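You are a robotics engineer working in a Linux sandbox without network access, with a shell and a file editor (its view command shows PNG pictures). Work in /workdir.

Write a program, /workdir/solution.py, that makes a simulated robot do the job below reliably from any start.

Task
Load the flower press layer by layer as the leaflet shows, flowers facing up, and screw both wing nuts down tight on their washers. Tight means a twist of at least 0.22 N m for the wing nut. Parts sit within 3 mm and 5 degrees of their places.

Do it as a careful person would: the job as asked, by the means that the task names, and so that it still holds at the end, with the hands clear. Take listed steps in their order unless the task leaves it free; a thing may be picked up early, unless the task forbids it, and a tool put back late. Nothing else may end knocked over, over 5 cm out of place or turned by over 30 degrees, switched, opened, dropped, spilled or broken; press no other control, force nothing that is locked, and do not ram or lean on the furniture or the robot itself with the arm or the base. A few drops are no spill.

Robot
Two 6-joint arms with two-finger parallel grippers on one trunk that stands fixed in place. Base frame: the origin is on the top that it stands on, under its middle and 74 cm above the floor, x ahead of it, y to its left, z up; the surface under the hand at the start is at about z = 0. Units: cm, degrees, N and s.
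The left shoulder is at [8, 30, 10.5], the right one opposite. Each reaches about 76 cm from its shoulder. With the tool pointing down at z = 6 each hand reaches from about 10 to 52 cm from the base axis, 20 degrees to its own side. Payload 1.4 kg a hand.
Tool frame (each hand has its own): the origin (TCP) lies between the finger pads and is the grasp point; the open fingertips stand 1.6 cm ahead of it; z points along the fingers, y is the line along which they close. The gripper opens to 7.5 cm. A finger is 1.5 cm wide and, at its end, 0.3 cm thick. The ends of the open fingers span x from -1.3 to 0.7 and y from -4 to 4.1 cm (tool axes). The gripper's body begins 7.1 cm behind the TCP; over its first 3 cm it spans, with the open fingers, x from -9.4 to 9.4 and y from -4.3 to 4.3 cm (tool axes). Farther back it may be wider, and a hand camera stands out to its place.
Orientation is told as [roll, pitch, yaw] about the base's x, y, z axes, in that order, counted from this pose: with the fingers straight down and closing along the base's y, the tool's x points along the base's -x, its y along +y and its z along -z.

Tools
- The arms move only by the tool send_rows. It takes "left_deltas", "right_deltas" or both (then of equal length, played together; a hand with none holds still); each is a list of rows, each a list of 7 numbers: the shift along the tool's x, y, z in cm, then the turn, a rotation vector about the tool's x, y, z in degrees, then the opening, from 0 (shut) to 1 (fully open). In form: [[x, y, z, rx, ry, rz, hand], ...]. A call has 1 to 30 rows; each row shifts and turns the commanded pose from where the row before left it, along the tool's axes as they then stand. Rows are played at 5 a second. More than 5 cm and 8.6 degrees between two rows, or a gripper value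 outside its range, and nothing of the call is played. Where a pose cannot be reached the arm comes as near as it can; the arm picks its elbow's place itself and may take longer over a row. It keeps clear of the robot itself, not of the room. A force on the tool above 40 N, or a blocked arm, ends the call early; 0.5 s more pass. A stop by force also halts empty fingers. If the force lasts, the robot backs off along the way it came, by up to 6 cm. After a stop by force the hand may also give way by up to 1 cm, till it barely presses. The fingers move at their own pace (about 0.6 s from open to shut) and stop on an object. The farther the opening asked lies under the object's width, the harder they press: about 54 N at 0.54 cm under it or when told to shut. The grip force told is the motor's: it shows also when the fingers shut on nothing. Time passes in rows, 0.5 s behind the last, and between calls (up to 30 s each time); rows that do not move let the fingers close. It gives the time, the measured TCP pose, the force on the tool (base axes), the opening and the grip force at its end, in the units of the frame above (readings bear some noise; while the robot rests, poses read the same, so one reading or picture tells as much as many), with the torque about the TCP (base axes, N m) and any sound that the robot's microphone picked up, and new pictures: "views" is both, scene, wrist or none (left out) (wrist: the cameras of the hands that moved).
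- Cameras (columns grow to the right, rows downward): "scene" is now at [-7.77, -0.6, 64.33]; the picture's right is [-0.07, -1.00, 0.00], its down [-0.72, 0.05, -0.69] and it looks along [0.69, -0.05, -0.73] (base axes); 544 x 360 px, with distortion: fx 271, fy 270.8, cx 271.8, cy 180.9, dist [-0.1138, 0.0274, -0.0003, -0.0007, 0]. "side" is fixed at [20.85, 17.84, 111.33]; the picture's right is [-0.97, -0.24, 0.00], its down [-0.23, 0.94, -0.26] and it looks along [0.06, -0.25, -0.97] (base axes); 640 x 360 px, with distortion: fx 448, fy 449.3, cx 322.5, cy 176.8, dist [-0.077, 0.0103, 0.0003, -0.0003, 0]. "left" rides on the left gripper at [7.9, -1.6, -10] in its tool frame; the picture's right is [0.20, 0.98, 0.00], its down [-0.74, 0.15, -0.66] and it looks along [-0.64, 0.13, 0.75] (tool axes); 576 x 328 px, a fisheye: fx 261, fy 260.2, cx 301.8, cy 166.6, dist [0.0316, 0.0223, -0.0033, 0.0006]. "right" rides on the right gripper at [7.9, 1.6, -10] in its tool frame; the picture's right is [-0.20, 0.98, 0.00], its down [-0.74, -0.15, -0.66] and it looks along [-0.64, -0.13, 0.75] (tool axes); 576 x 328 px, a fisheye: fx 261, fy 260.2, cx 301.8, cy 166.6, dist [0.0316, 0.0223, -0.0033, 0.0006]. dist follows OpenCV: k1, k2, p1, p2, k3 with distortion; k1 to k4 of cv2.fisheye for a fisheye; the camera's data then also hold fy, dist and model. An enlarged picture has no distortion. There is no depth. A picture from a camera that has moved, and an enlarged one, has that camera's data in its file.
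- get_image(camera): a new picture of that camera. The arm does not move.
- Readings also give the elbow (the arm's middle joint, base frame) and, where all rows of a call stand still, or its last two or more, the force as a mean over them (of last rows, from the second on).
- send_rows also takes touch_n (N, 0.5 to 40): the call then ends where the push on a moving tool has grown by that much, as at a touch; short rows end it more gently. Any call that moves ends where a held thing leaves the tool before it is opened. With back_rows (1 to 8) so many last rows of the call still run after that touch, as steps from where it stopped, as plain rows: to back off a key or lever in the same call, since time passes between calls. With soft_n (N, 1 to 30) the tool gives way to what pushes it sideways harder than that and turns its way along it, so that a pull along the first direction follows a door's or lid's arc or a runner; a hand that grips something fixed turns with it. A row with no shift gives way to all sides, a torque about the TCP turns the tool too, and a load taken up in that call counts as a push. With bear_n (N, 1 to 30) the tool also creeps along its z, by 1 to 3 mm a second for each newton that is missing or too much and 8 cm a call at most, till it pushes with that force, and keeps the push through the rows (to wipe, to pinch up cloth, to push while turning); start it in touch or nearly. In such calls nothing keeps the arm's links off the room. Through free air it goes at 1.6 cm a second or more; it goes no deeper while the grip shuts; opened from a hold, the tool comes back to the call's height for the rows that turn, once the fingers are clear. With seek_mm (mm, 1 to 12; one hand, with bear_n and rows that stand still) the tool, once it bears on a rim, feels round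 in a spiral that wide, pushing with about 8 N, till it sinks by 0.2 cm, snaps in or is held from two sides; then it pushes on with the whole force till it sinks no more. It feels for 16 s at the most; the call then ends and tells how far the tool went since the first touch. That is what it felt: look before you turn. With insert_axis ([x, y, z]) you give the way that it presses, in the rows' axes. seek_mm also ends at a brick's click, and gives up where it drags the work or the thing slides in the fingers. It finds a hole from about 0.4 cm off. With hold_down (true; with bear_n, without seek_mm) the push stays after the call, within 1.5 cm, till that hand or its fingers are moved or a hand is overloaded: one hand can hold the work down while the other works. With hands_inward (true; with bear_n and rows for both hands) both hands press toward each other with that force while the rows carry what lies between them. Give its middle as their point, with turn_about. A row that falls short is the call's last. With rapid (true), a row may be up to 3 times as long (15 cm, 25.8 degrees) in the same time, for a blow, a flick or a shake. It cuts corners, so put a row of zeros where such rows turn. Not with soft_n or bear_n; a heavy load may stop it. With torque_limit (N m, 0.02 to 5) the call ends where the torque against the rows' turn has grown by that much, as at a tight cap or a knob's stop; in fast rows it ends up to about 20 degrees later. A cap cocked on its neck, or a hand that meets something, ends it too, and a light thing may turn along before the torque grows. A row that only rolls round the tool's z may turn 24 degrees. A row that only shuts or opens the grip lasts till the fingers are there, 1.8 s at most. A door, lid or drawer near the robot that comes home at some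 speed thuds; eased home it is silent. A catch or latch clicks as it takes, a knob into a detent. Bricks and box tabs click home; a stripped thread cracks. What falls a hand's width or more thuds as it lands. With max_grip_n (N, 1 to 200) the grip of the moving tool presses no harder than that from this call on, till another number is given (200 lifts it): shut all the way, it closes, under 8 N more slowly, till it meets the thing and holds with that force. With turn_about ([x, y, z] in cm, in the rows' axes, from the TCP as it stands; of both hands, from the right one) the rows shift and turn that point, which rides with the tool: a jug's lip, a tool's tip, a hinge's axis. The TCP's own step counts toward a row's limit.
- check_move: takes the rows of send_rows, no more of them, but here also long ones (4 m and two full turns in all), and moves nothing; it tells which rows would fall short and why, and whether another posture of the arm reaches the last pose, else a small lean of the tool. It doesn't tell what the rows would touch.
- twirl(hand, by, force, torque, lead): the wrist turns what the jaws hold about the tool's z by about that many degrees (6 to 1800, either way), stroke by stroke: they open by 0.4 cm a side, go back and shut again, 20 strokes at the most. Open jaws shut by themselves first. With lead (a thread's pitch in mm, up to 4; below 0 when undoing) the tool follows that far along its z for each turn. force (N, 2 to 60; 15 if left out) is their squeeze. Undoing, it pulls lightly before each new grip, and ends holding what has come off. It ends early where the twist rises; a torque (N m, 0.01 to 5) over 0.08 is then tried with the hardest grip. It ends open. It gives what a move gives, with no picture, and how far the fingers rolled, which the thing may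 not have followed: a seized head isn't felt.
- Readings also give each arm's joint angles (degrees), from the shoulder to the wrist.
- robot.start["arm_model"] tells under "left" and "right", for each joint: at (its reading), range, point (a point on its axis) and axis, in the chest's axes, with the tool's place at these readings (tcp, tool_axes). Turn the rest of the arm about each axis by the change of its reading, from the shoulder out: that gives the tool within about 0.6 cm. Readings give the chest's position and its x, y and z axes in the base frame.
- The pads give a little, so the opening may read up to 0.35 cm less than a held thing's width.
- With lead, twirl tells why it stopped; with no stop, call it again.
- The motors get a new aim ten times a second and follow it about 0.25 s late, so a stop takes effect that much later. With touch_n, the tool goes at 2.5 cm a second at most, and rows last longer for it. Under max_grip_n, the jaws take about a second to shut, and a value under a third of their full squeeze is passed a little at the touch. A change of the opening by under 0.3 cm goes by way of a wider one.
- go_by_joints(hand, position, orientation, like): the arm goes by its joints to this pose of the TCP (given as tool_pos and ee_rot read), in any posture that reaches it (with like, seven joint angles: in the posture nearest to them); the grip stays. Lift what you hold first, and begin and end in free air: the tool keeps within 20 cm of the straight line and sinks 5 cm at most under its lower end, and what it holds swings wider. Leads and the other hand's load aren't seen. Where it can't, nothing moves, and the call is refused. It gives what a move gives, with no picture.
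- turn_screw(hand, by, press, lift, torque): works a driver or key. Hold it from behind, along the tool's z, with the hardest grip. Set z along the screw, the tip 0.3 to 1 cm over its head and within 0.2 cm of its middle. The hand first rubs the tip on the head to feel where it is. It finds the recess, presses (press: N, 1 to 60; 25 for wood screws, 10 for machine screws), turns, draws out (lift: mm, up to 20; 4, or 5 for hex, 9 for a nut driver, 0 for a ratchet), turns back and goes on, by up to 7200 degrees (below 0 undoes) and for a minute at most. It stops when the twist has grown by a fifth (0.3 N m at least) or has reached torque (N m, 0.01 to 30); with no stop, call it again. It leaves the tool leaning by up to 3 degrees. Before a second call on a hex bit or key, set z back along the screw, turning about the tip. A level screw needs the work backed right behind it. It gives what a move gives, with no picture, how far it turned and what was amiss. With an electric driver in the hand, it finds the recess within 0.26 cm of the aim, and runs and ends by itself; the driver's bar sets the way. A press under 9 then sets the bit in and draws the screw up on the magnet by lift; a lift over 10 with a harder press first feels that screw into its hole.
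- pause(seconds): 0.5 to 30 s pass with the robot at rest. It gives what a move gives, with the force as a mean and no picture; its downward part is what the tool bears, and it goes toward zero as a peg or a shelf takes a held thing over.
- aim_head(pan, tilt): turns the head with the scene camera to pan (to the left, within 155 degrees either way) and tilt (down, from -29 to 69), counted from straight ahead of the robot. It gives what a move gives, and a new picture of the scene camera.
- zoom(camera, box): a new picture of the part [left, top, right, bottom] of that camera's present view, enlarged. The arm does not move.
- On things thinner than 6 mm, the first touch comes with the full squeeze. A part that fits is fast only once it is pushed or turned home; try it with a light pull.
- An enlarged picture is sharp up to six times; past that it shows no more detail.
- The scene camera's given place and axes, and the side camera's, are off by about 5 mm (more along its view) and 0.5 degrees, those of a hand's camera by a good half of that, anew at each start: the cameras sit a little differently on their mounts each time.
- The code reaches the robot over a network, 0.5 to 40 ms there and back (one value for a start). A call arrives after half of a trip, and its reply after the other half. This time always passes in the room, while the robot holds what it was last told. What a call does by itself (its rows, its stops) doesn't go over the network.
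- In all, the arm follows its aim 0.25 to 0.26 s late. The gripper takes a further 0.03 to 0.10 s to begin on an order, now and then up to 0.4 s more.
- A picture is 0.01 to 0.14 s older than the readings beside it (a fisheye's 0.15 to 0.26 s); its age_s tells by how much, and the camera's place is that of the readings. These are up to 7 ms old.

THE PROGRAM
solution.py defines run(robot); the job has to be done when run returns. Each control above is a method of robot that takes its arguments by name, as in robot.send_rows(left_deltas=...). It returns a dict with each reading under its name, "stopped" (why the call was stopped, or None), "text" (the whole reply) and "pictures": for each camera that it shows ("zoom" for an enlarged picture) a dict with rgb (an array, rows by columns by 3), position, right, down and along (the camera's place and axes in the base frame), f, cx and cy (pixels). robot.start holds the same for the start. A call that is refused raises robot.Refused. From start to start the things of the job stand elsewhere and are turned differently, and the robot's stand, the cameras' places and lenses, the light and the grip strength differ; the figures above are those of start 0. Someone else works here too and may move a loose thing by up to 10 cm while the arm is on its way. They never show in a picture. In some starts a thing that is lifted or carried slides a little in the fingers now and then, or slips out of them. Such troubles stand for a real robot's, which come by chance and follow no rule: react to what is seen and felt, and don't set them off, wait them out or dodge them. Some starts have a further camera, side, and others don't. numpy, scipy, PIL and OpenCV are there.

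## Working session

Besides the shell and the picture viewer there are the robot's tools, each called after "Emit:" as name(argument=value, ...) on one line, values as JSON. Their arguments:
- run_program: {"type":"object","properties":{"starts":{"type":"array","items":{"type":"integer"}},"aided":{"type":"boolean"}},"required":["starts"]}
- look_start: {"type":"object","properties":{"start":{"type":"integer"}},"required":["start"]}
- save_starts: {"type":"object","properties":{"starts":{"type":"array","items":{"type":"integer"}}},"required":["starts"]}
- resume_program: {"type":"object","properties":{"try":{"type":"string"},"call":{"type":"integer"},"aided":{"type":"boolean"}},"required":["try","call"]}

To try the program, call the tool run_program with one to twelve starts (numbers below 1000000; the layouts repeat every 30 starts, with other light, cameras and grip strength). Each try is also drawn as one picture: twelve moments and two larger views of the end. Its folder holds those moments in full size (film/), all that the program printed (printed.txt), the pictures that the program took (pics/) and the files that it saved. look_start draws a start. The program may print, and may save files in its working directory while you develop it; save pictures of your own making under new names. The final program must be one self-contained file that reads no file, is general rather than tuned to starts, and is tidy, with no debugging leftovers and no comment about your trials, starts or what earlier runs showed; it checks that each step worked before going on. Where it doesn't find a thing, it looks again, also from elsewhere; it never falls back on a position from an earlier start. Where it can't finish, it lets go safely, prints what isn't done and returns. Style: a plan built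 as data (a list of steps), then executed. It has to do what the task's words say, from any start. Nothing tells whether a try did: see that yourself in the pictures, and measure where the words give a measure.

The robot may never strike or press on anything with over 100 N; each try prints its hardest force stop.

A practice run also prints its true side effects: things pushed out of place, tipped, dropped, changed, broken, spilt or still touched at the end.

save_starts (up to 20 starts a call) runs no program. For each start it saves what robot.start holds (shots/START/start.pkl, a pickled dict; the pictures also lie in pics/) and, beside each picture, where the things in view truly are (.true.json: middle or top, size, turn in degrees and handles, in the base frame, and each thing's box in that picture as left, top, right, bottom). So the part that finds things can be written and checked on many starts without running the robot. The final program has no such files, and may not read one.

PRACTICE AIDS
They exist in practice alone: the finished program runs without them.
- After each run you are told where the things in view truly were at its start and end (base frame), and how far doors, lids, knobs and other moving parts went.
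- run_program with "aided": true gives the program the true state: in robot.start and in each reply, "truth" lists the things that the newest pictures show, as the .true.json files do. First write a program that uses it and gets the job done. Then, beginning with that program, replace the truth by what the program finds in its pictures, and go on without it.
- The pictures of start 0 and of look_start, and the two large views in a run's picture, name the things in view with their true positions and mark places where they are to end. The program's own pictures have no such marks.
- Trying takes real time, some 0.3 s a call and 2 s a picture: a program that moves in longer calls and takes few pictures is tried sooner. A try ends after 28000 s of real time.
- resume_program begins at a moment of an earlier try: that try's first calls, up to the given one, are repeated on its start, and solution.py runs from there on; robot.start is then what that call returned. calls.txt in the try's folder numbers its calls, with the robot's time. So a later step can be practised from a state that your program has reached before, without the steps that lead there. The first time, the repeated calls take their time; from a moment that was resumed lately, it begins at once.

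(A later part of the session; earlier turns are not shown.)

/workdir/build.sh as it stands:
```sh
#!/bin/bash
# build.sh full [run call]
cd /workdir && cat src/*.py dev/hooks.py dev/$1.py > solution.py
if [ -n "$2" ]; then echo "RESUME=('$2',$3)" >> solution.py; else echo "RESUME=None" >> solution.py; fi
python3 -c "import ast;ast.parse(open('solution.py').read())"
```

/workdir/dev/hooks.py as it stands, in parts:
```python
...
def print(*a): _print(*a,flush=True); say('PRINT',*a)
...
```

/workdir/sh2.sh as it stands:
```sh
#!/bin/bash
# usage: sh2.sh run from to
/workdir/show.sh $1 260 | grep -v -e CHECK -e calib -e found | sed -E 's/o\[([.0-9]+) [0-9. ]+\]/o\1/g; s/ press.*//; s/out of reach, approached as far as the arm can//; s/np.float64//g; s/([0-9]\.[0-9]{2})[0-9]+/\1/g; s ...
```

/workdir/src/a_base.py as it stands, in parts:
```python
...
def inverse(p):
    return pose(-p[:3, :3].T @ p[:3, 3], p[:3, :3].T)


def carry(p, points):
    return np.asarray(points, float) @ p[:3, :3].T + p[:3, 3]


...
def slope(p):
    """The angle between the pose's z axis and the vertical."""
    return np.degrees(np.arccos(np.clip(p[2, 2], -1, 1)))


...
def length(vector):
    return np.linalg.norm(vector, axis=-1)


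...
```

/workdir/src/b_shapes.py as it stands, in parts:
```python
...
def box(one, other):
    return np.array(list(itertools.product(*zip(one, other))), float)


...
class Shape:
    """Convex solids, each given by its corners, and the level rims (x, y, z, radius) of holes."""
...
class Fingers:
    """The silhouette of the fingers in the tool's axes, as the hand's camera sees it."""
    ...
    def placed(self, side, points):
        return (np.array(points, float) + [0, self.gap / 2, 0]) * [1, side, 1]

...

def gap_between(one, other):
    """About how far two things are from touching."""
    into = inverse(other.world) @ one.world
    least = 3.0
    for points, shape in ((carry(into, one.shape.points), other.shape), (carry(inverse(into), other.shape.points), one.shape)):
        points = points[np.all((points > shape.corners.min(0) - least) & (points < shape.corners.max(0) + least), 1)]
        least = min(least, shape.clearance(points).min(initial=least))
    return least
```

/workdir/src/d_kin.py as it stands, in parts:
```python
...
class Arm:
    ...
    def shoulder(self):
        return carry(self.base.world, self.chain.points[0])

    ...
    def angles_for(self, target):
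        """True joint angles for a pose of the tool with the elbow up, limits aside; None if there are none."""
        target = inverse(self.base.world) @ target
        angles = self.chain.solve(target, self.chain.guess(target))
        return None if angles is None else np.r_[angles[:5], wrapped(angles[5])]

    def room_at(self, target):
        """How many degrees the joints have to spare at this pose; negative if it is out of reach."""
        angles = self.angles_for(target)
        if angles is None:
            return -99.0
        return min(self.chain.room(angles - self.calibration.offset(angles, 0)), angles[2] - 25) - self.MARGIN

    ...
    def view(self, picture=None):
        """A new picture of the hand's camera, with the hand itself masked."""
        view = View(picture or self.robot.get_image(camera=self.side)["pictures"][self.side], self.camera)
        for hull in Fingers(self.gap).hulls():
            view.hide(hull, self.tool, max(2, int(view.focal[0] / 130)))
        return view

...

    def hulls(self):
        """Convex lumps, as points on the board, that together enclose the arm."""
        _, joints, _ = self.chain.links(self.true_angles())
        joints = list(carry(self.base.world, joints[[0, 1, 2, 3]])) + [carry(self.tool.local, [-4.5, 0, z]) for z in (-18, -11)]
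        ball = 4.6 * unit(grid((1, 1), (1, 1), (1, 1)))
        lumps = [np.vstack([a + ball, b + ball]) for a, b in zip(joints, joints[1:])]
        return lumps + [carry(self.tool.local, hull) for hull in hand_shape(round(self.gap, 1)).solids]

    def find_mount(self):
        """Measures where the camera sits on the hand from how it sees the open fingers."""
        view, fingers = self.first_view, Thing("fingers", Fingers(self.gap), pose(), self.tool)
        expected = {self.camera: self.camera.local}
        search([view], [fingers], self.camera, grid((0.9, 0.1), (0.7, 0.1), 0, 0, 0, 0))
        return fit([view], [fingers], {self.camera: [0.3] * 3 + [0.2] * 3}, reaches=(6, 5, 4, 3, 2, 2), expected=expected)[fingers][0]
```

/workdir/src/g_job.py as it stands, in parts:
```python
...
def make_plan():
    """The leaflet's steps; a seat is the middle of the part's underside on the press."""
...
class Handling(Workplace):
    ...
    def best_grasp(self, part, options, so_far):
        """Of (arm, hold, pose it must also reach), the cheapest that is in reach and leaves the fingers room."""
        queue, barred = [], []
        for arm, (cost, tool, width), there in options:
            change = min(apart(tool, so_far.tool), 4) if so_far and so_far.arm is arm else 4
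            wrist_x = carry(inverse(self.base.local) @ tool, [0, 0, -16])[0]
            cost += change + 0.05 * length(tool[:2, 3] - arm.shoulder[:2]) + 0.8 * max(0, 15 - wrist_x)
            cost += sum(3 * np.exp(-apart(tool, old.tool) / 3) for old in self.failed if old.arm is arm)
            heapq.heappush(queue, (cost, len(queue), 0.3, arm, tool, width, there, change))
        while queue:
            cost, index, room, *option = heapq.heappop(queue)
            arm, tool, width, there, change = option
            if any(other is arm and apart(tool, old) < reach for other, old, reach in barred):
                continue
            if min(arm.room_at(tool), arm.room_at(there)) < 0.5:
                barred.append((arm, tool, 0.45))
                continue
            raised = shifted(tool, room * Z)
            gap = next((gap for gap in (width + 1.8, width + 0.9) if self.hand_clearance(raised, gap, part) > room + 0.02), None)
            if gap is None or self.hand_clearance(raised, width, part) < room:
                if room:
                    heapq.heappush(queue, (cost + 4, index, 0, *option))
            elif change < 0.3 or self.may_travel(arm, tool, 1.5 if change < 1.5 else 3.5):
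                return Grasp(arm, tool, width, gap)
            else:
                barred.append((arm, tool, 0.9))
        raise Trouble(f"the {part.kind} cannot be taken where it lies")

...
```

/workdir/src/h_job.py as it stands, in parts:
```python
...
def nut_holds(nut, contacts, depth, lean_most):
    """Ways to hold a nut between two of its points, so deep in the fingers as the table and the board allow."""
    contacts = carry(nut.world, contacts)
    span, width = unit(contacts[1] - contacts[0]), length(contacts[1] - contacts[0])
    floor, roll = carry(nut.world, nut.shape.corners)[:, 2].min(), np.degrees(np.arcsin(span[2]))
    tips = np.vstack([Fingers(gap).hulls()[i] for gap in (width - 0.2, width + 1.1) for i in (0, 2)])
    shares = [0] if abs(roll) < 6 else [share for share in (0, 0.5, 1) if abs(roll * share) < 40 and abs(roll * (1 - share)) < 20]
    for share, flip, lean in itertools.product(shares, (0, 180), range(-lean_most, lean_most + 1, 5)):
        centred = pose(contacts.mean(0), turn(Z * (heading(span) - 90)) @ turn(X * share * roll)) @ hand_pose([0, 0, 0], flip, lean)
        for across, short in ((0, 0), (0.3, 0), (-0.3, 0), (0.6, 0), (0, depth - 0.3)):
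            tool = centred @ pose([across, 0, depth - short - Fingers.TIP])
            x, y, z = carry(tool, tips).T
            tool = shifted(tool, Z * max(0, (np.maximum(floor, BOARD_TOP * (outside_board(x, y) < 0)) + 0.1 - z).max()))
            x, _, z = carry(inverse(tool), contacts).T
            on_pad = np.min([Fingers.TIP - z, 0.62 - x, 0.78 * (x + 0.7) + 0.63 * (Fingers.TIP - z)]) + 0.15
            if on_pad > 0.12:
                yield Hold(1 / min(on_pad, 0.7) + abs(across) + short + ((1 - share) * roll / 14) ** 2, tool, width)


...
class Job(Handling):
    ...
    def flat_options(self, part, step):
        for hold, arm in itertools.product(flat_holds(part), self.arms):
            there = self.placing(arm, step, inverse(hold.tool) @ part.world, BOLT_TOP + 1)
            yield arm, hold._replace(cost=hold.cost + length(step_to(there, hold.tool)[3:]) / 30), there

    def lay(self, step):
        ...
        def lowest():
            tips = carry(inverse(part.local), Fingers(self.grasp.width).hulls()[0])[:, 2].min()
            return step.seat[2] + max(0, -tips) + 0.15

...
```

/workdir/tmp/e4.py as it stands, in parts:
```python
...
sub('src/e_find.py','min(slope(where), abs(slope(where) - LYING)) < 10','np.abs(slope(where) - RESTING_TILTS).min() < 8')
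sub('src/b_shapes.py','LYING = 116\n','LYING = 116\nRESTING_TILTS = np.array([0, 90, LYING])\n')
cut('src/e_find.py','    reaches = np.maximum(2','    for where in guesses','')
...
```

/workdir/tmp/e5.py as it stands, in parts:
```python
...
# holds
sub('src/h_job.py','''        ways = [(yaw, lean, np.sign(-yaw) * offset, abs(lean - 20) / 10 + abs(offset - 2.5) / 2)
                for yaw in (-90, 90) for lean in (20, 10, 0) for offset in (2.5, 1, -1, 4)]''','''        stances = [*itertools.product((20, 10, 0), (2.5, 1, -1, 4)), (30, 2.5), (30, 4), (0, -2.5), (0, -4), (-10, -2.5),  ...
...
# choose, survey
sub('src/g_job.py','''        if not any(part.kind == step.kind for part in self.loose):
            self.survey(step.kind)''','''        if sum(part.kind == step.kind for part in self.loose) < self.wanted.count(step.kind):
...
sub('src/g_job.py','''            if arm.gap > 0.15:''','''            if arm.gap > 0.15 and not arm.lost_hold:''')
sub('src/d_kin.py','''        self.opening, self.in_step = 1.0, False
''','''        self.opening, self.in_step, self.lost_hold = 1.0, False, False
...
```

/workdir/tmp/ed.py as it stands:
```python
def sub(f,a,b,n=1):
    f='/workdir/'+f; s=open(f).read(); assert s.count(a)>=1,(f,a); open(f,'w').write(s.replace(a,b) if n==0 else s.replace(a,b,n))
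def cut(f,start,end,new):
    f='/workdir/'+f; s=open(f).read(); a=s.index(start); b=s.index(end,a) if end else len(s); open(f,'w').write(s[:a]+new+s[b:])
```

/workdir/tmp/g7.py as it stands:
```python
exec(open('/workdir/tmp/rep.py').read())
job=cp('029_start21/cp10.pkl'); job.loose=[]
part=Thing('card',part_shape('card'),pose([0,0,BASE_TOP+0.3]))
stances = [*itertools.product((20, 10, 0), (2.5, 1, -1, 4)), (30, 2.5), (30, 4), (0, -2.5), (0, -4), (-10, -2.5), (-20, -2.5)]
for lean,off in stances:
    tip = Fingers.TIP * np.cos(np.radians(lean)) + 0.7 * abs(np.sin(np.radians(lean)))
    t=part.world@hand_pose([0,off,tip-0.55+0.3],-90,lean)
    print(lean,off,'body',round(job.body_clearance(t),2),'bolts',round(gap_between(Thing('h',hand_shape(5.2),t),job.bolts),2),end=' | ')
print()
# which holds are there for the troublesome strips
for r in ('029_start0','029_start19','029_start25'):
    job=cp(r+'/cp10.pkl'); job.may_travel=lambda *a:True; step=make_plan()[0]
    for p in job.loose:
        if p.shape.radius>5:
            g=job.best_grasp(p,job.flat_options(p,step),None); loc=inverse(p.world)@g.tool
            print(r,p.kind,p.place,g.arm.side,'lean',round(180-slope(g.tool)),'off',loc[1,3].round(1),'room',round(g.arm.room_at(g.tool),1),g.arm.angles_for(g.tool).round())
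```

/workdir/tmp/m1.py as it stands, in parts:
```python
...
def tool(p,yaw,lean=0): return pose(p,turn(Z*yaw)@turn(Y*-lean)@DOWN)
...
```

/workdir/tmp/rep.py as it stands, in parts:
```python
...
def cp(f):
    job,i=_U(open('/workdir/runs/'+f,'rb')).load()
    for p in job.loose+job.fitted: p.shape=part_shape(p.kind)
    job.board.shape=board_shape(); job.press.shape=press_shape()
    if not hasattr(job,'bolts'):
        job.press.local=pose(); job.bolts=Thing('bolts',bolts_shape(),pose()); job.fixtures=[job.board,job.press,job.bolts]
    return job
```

View /workdir/tmp/a.png

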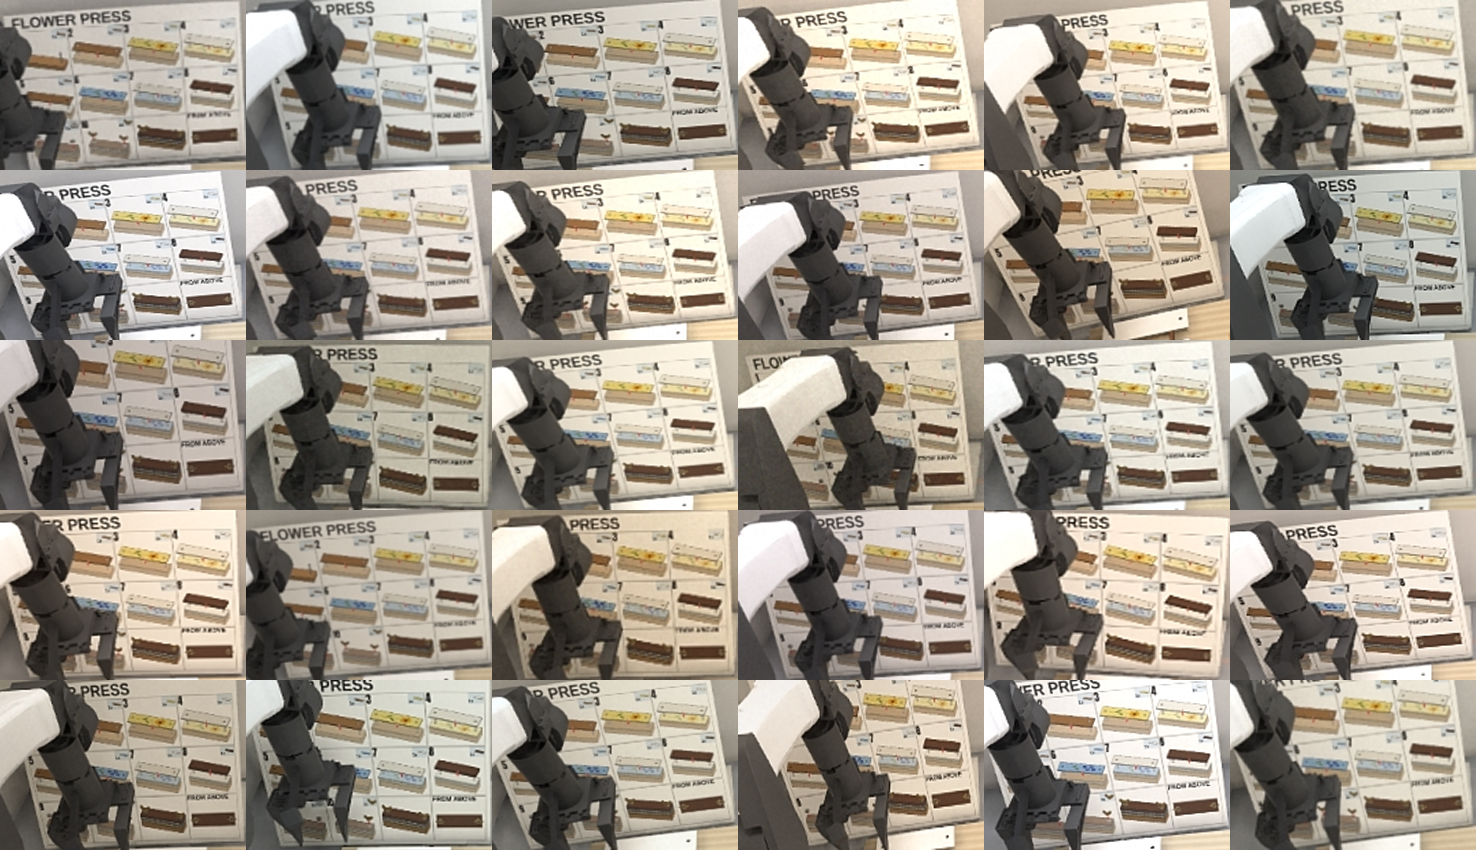

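```bash
cd /workdir/tmp && grep -n "hulls()" ../src/*.py | cut -c1-170; cat > e6.py <<'E'
from ed import *
cut('src/b_shapes.py','    def hulls(self):','def gap_between(','''    def hulls(self):
        """Convex pieces of both fingers, the two tips first."""
        levels = [(self.TIP, -0.7, 0.28), (-1.3, -3.0, 0.72), (-5.8, -6.6, 2.65), (-7.1, -7.6, 2.7)]
        slices = [box((back, 0, z), (0.7, thick, z))[::2] for z, back, thick in levels]
        return [self.placed(s, np.vstack(pair)) for pair in zip(slices, slices[1:]) for s in (-1, 1)]

    def tips(self):
        return np.vstack(self.hulls()[:2])


HAND_BODY = [box((-9.4, y, -10), (1.0, y + 3.5, -6.9)) for y in (-7, -3.5, 0, 3.5)]


@functools.cache
def hand_shape(gap=None):
    """The hand with its camera; given no gap, without the fingers."""
    return Shape(([] if gap is None else Fingers(gap).hulls()) + HAND_BODY + [box((0, -3.5, -15), (9.6, 3.5, -8))])


''')
sub('src/d_kin.py','for hull in Fingers(self.gap).hulls():','for hull in Fingers(self.gap).hulls() + HAND_BODY:')
sub('src/h_job.py','np.vstack([Fingers(gap).hulls()[i] for gap in (width - 0.2, width + 1.1) for i in (0, 2)])','np.vstack([Fingers(gap).tips() for gap in (width - 0.2, width + 1.1)])')
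sub('src/h_job.py','Fingers(self.grasp.width).hulls()[0])','Fingers(self.grasp.width).tips())')
E
python3 e6.py; grep -n "hulls()" ../src/*.py | cut -c1-150; cat > g9.py <<'E'
exec(open('/workdir/tmp/rep.py').read())
job=cp('029_start0/cp10.pkl'); step=make_plan()[0]
for p in job.loose:
    if p.kind=='blotter':
        for arm,h,there in job.flat_options(p,step):
            loc=inverse(p.world)@h.tool
            if h.cost<2.9 and min(arm.room_at(h.tool),arm.room_at(there))>0:
                d=[length(carry(t,[0,0,-16])-arm.shoulder) for t in (h.tool,there)]
                print(p.place,arm.side,'lean',round(180-slope(h.tool)),'off',loc[1,3].round(1),'cost',round(h.cost,1),arm.angles_for(h.tool).round(),arm.angles_for(there).round(),np.round(d,1))
E
python3 g9.py; cd ..; ./sh2.sh 029_start19 | grep -E "grasp|PRINT|STEP" | cut -c1-150 | head -30
```

```text
../src/b_shapes.py:173:    return Shape(Fingers(gap or 0).hulls()[4 * (gap is None):] + [box((0, -3.5, -15), (9.6, 3.5, -8))])
../src/d_kin.py:285:        for hull in Fingers(self.gap).hulls():
../src/f_place.py:86:            for hull in arm.hulls():
../src/h_job.py:30:    tips = np.vstack([Fingers(gap).hulls()[i] for gap in (width - 0.2, width + 1.1) for i in (0, 2)])
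../src/h_job.py:183:            tips = carry(inverse(part.local), Fingers(self.grasp.width).hulls()[0])[:, 2].min()
../src/b_shapes.py:170:        return np.vstack(self.hulls()[:2])
../src/b_shapes.py:179:    return Shape(([] if gap is None else Fingers(gap).hulls()) + HAND_BODY + [box((0, -3.5, -15), (9.6, 3.5, -8))])
../src/d_kin.py:285:        for hull in Fingers(self.gap).hulls() + HAND_BODY:
../src/f_place.py:86:            for hull in arm.hulls():
[ 1.41 25.53  2.6 ] left lean 30 off 2.5 cost 2.0 [ 19.  17. 105.  47.  62. -69.] [ 49.  46.  46.  64.  71. -37.] [35.9 49.5]
[ 1.41 25.53  2.6 ] left lean 30 off 4.0 cost 2.8 [ 16.  17. 106.  48.  61. -71.] [ 48.  42.  53.  62.  70. -38.] [35.6 48.5]
[ 1.41 25.53  2.6 ] right lean 20 off -2.5 cost 0.0 [ 49.  54.  46.  65.  77. -40.] [ 21.  13.  93.  66.  71. -68.] [49.  38.2]
[ 1.41 25.53  2.6 ] right lean 20 off -2.5 cost 2.1 [ 49.  54.  45.  66.  77. -40.] [ 21.  13.  92.  67.  71. -68.] [49.1 38.4]
[ 1.41 25.53  2.6 ] right lean 20 off -1.0 cost 0.8 [ 50.  59.  37.  69.  77. -39.] [ 23.  14.  92.  66.  72. -66.] [50.1 38.6]
[ 1.41 25.53  2.6 ] right lean 20 off -1.0 cost 2.9 [ 50.  59.  35.  70.  77. -39.] [ 23.  14.  91.  67.  72. -66.] [50.2 38.7]
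[ 1.41 25.53  2.6 ] right lean 20 off -4.0 cost 0.8 [ 47.  50.  53.  62.  77. -41.] [ 19.  12.  94.  67.  71. -70.] [48.  37.9]
[ 1.41 25.53  2.6 ] right lean 20 off -4.0 cost 2.9 [ 47.  50.  53.  63.  77. -41.] [ 19.  12.  93.  68.  71. -70.] [48.1 38.1]
[ 1.41 25.53  2.6 ] right lean 30 off -2.5 cost 2.0 [ 46.  44.  66.  48.  70. -40.] [ 16.  11.  97.  63.  61. -72.] [47.  37.2]
[ 1.41 25.53  2.6 ] right lean 30 off -4.0 cost 2.8 [ 45.  41.  70.  47.  69. -41.] [ 14.  10.  98.  64.  61. -74.] [46.1 37. ]
[ 9.63 25.53  2.6 ] left lean 30 off 2.5 cost 2.0 [ 15.  35.  80.  57.  61. -73.] [ 49.  46.  46.  64.  71. -37.] [43.6 49.5]
[ 9.63 25.53  2.6 ] left lean 30 off 4.0 cost 2.8 [ 13.  34.  80.  58.  61. -75.] [ 48.  42.  53.  62.  70. -38.] [43.4 48.5]
[10] STEP lay card clock 4.9 9.6
[11] grasp r [-6.77 22.99 3.75] lean 20 j[56. 37. 74. 51. 79. -32.] w 5.2 gap 7.0 askew 20.0 t 32
[45] STEP lay yellow sheet clock 4.9 82.5
[46] grasp r [1.4 -28.03 3.75] lean 20 j[-22. 23. 96. 69. 72. -113.] w 5.2 gap 7.0 askew 20.0 t 119
[79] STEP lay blotter clock 4.9 143.4
[80] grasp r [1.4 23.02 3.75] lean 20 j[49. 53. 48. 64. 77. -39.] w 5.2 gap 7.0 askew 20.0 t 202
[81] PRINT lay blotter: the right arm did not get through
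[92] grasp r [1.4 21.53 3.75] lean 20 j[47. 49. 55. 61. 77. -40.] w 5.2 gap 7.0 askew 20.0 t 226
[119] STEP lay card clock 150.3 215.8
[120] grasp r [-15.02 -26.62 3.7] lean 10 j[-29. -14. 136. 63. 81. -118.] w 5.2 gap 7.0 askew 10.0 t 285
[143] STEP lay blue sheet clock 150.3 255.9
[144] grasp r [-15. 23.01 3.75] lean 20 j[66. 28. 89. 44. 82. -22.] w 5.2 gap 7.0 askew 20.0 t 330
[175] STEP lay blotter clock 150.3 309.7
[175] PRINT lay blotter: the blotter cannot be taken where it lies
[182] PRINT lay blotter: the blotter cannot be taken where it lies
[188] PRINT lay blotter: the blotter cannot be taken where it lies
[194] PRINT lay blotter: the blotter cannot be taken where it lies
[200] PRINT lay blotter: the blotter cannot be taken where it lies
[206] PRINT lay blotter: the blotter cannot be taken where it lies
[212] PRINT lay blotter: the blotter cannot be taken where it lies
[212] PRINT Stopped: gave up after 7 tries. Not done: 9
```

```bash
cd /workdir/tmp && cat > e7.py <<'E'
from ed import *
sub('src/g_job.py','''            wrist_x = carry(inverse(self.base.local) @ tool, [0, 0, -16])[0]
            cost += change + 0.05 * length(tool[:2, 3] - arm.shoulder[:2]) + 0.8 * max(0, 15 - wrist_x)
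''','''            wrists = np.array([carry(p, [0, 0, -16]) for p in (tool, there)])
            cramped = max(0, 15 - carry(inverse(self.base.local), wrists[0])[0])
            stretched = max(0, length(wrists - arm.shoulder).max() - 44)
            cost += change + 0.05 * length(tool[:2, 3] - arm.shoulder[:2]) + 0.8 * cramped + (stretched / 3) ** 2
''')
E
python3 e7.py && python3 g7.py | sed -n 2,4p; cd ..; ./sh2.sh 029_start19 79 95 | cut -c1-200; sed -n 79,86p runs/029_start19/calls.txt; ./build.sh full && echo built
```

```text
029_start0 blotter [ 1.41 25.53  2.6 ] right lean 20 off -4.0 room 23.4 [ 47.  50.  53.  62.  77. -41.]
029_start0 blotter [ 9.63 25.53  2.6 ] left lean 30 off 4.0 room 27.5 [ 13.  34.  80.  58.  61. -75.]
029_start0 blue sheet [-15.    25.51   2.6 ] right lean 20 off -2.5 room 41.2 [ 66.  28.  89.  44.  82. -23.]
[79] r yellow sheet o.81 p0.98 o.79 tool [-.1 .1 -.01 -.04 .03 .13] part [-.07 -.01 4.16] tilt .35 bolt [.02 -4.34] err [-.07 -.01 -.04]
[79] STEP lay blotter clock 4.9 143.4
[80] grasp r [1.4 23.02 3.75] lean 20 j[49. 53. 48. 64. 77. -39.] w 5.2 gap 7.0 askew 20.0 t 202
[81] PRINT lay blotter: the right arm did not get through
[92] grasp r [1.4 21.53 3.75] lean 20 j[47. 49. 55. 61. 77. -40.] w 5.2 gap 7.0 askew 20.0 t 226
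79 143.7 s zoom
80 144.2 s check_move
81 148.8 s send_rows
82 150.3 s send_rows
83 152.7 s send_rows
84 153.4 s go_by_joints
85 155.2 s send_rows
86 161.8 s send_rows
built
```

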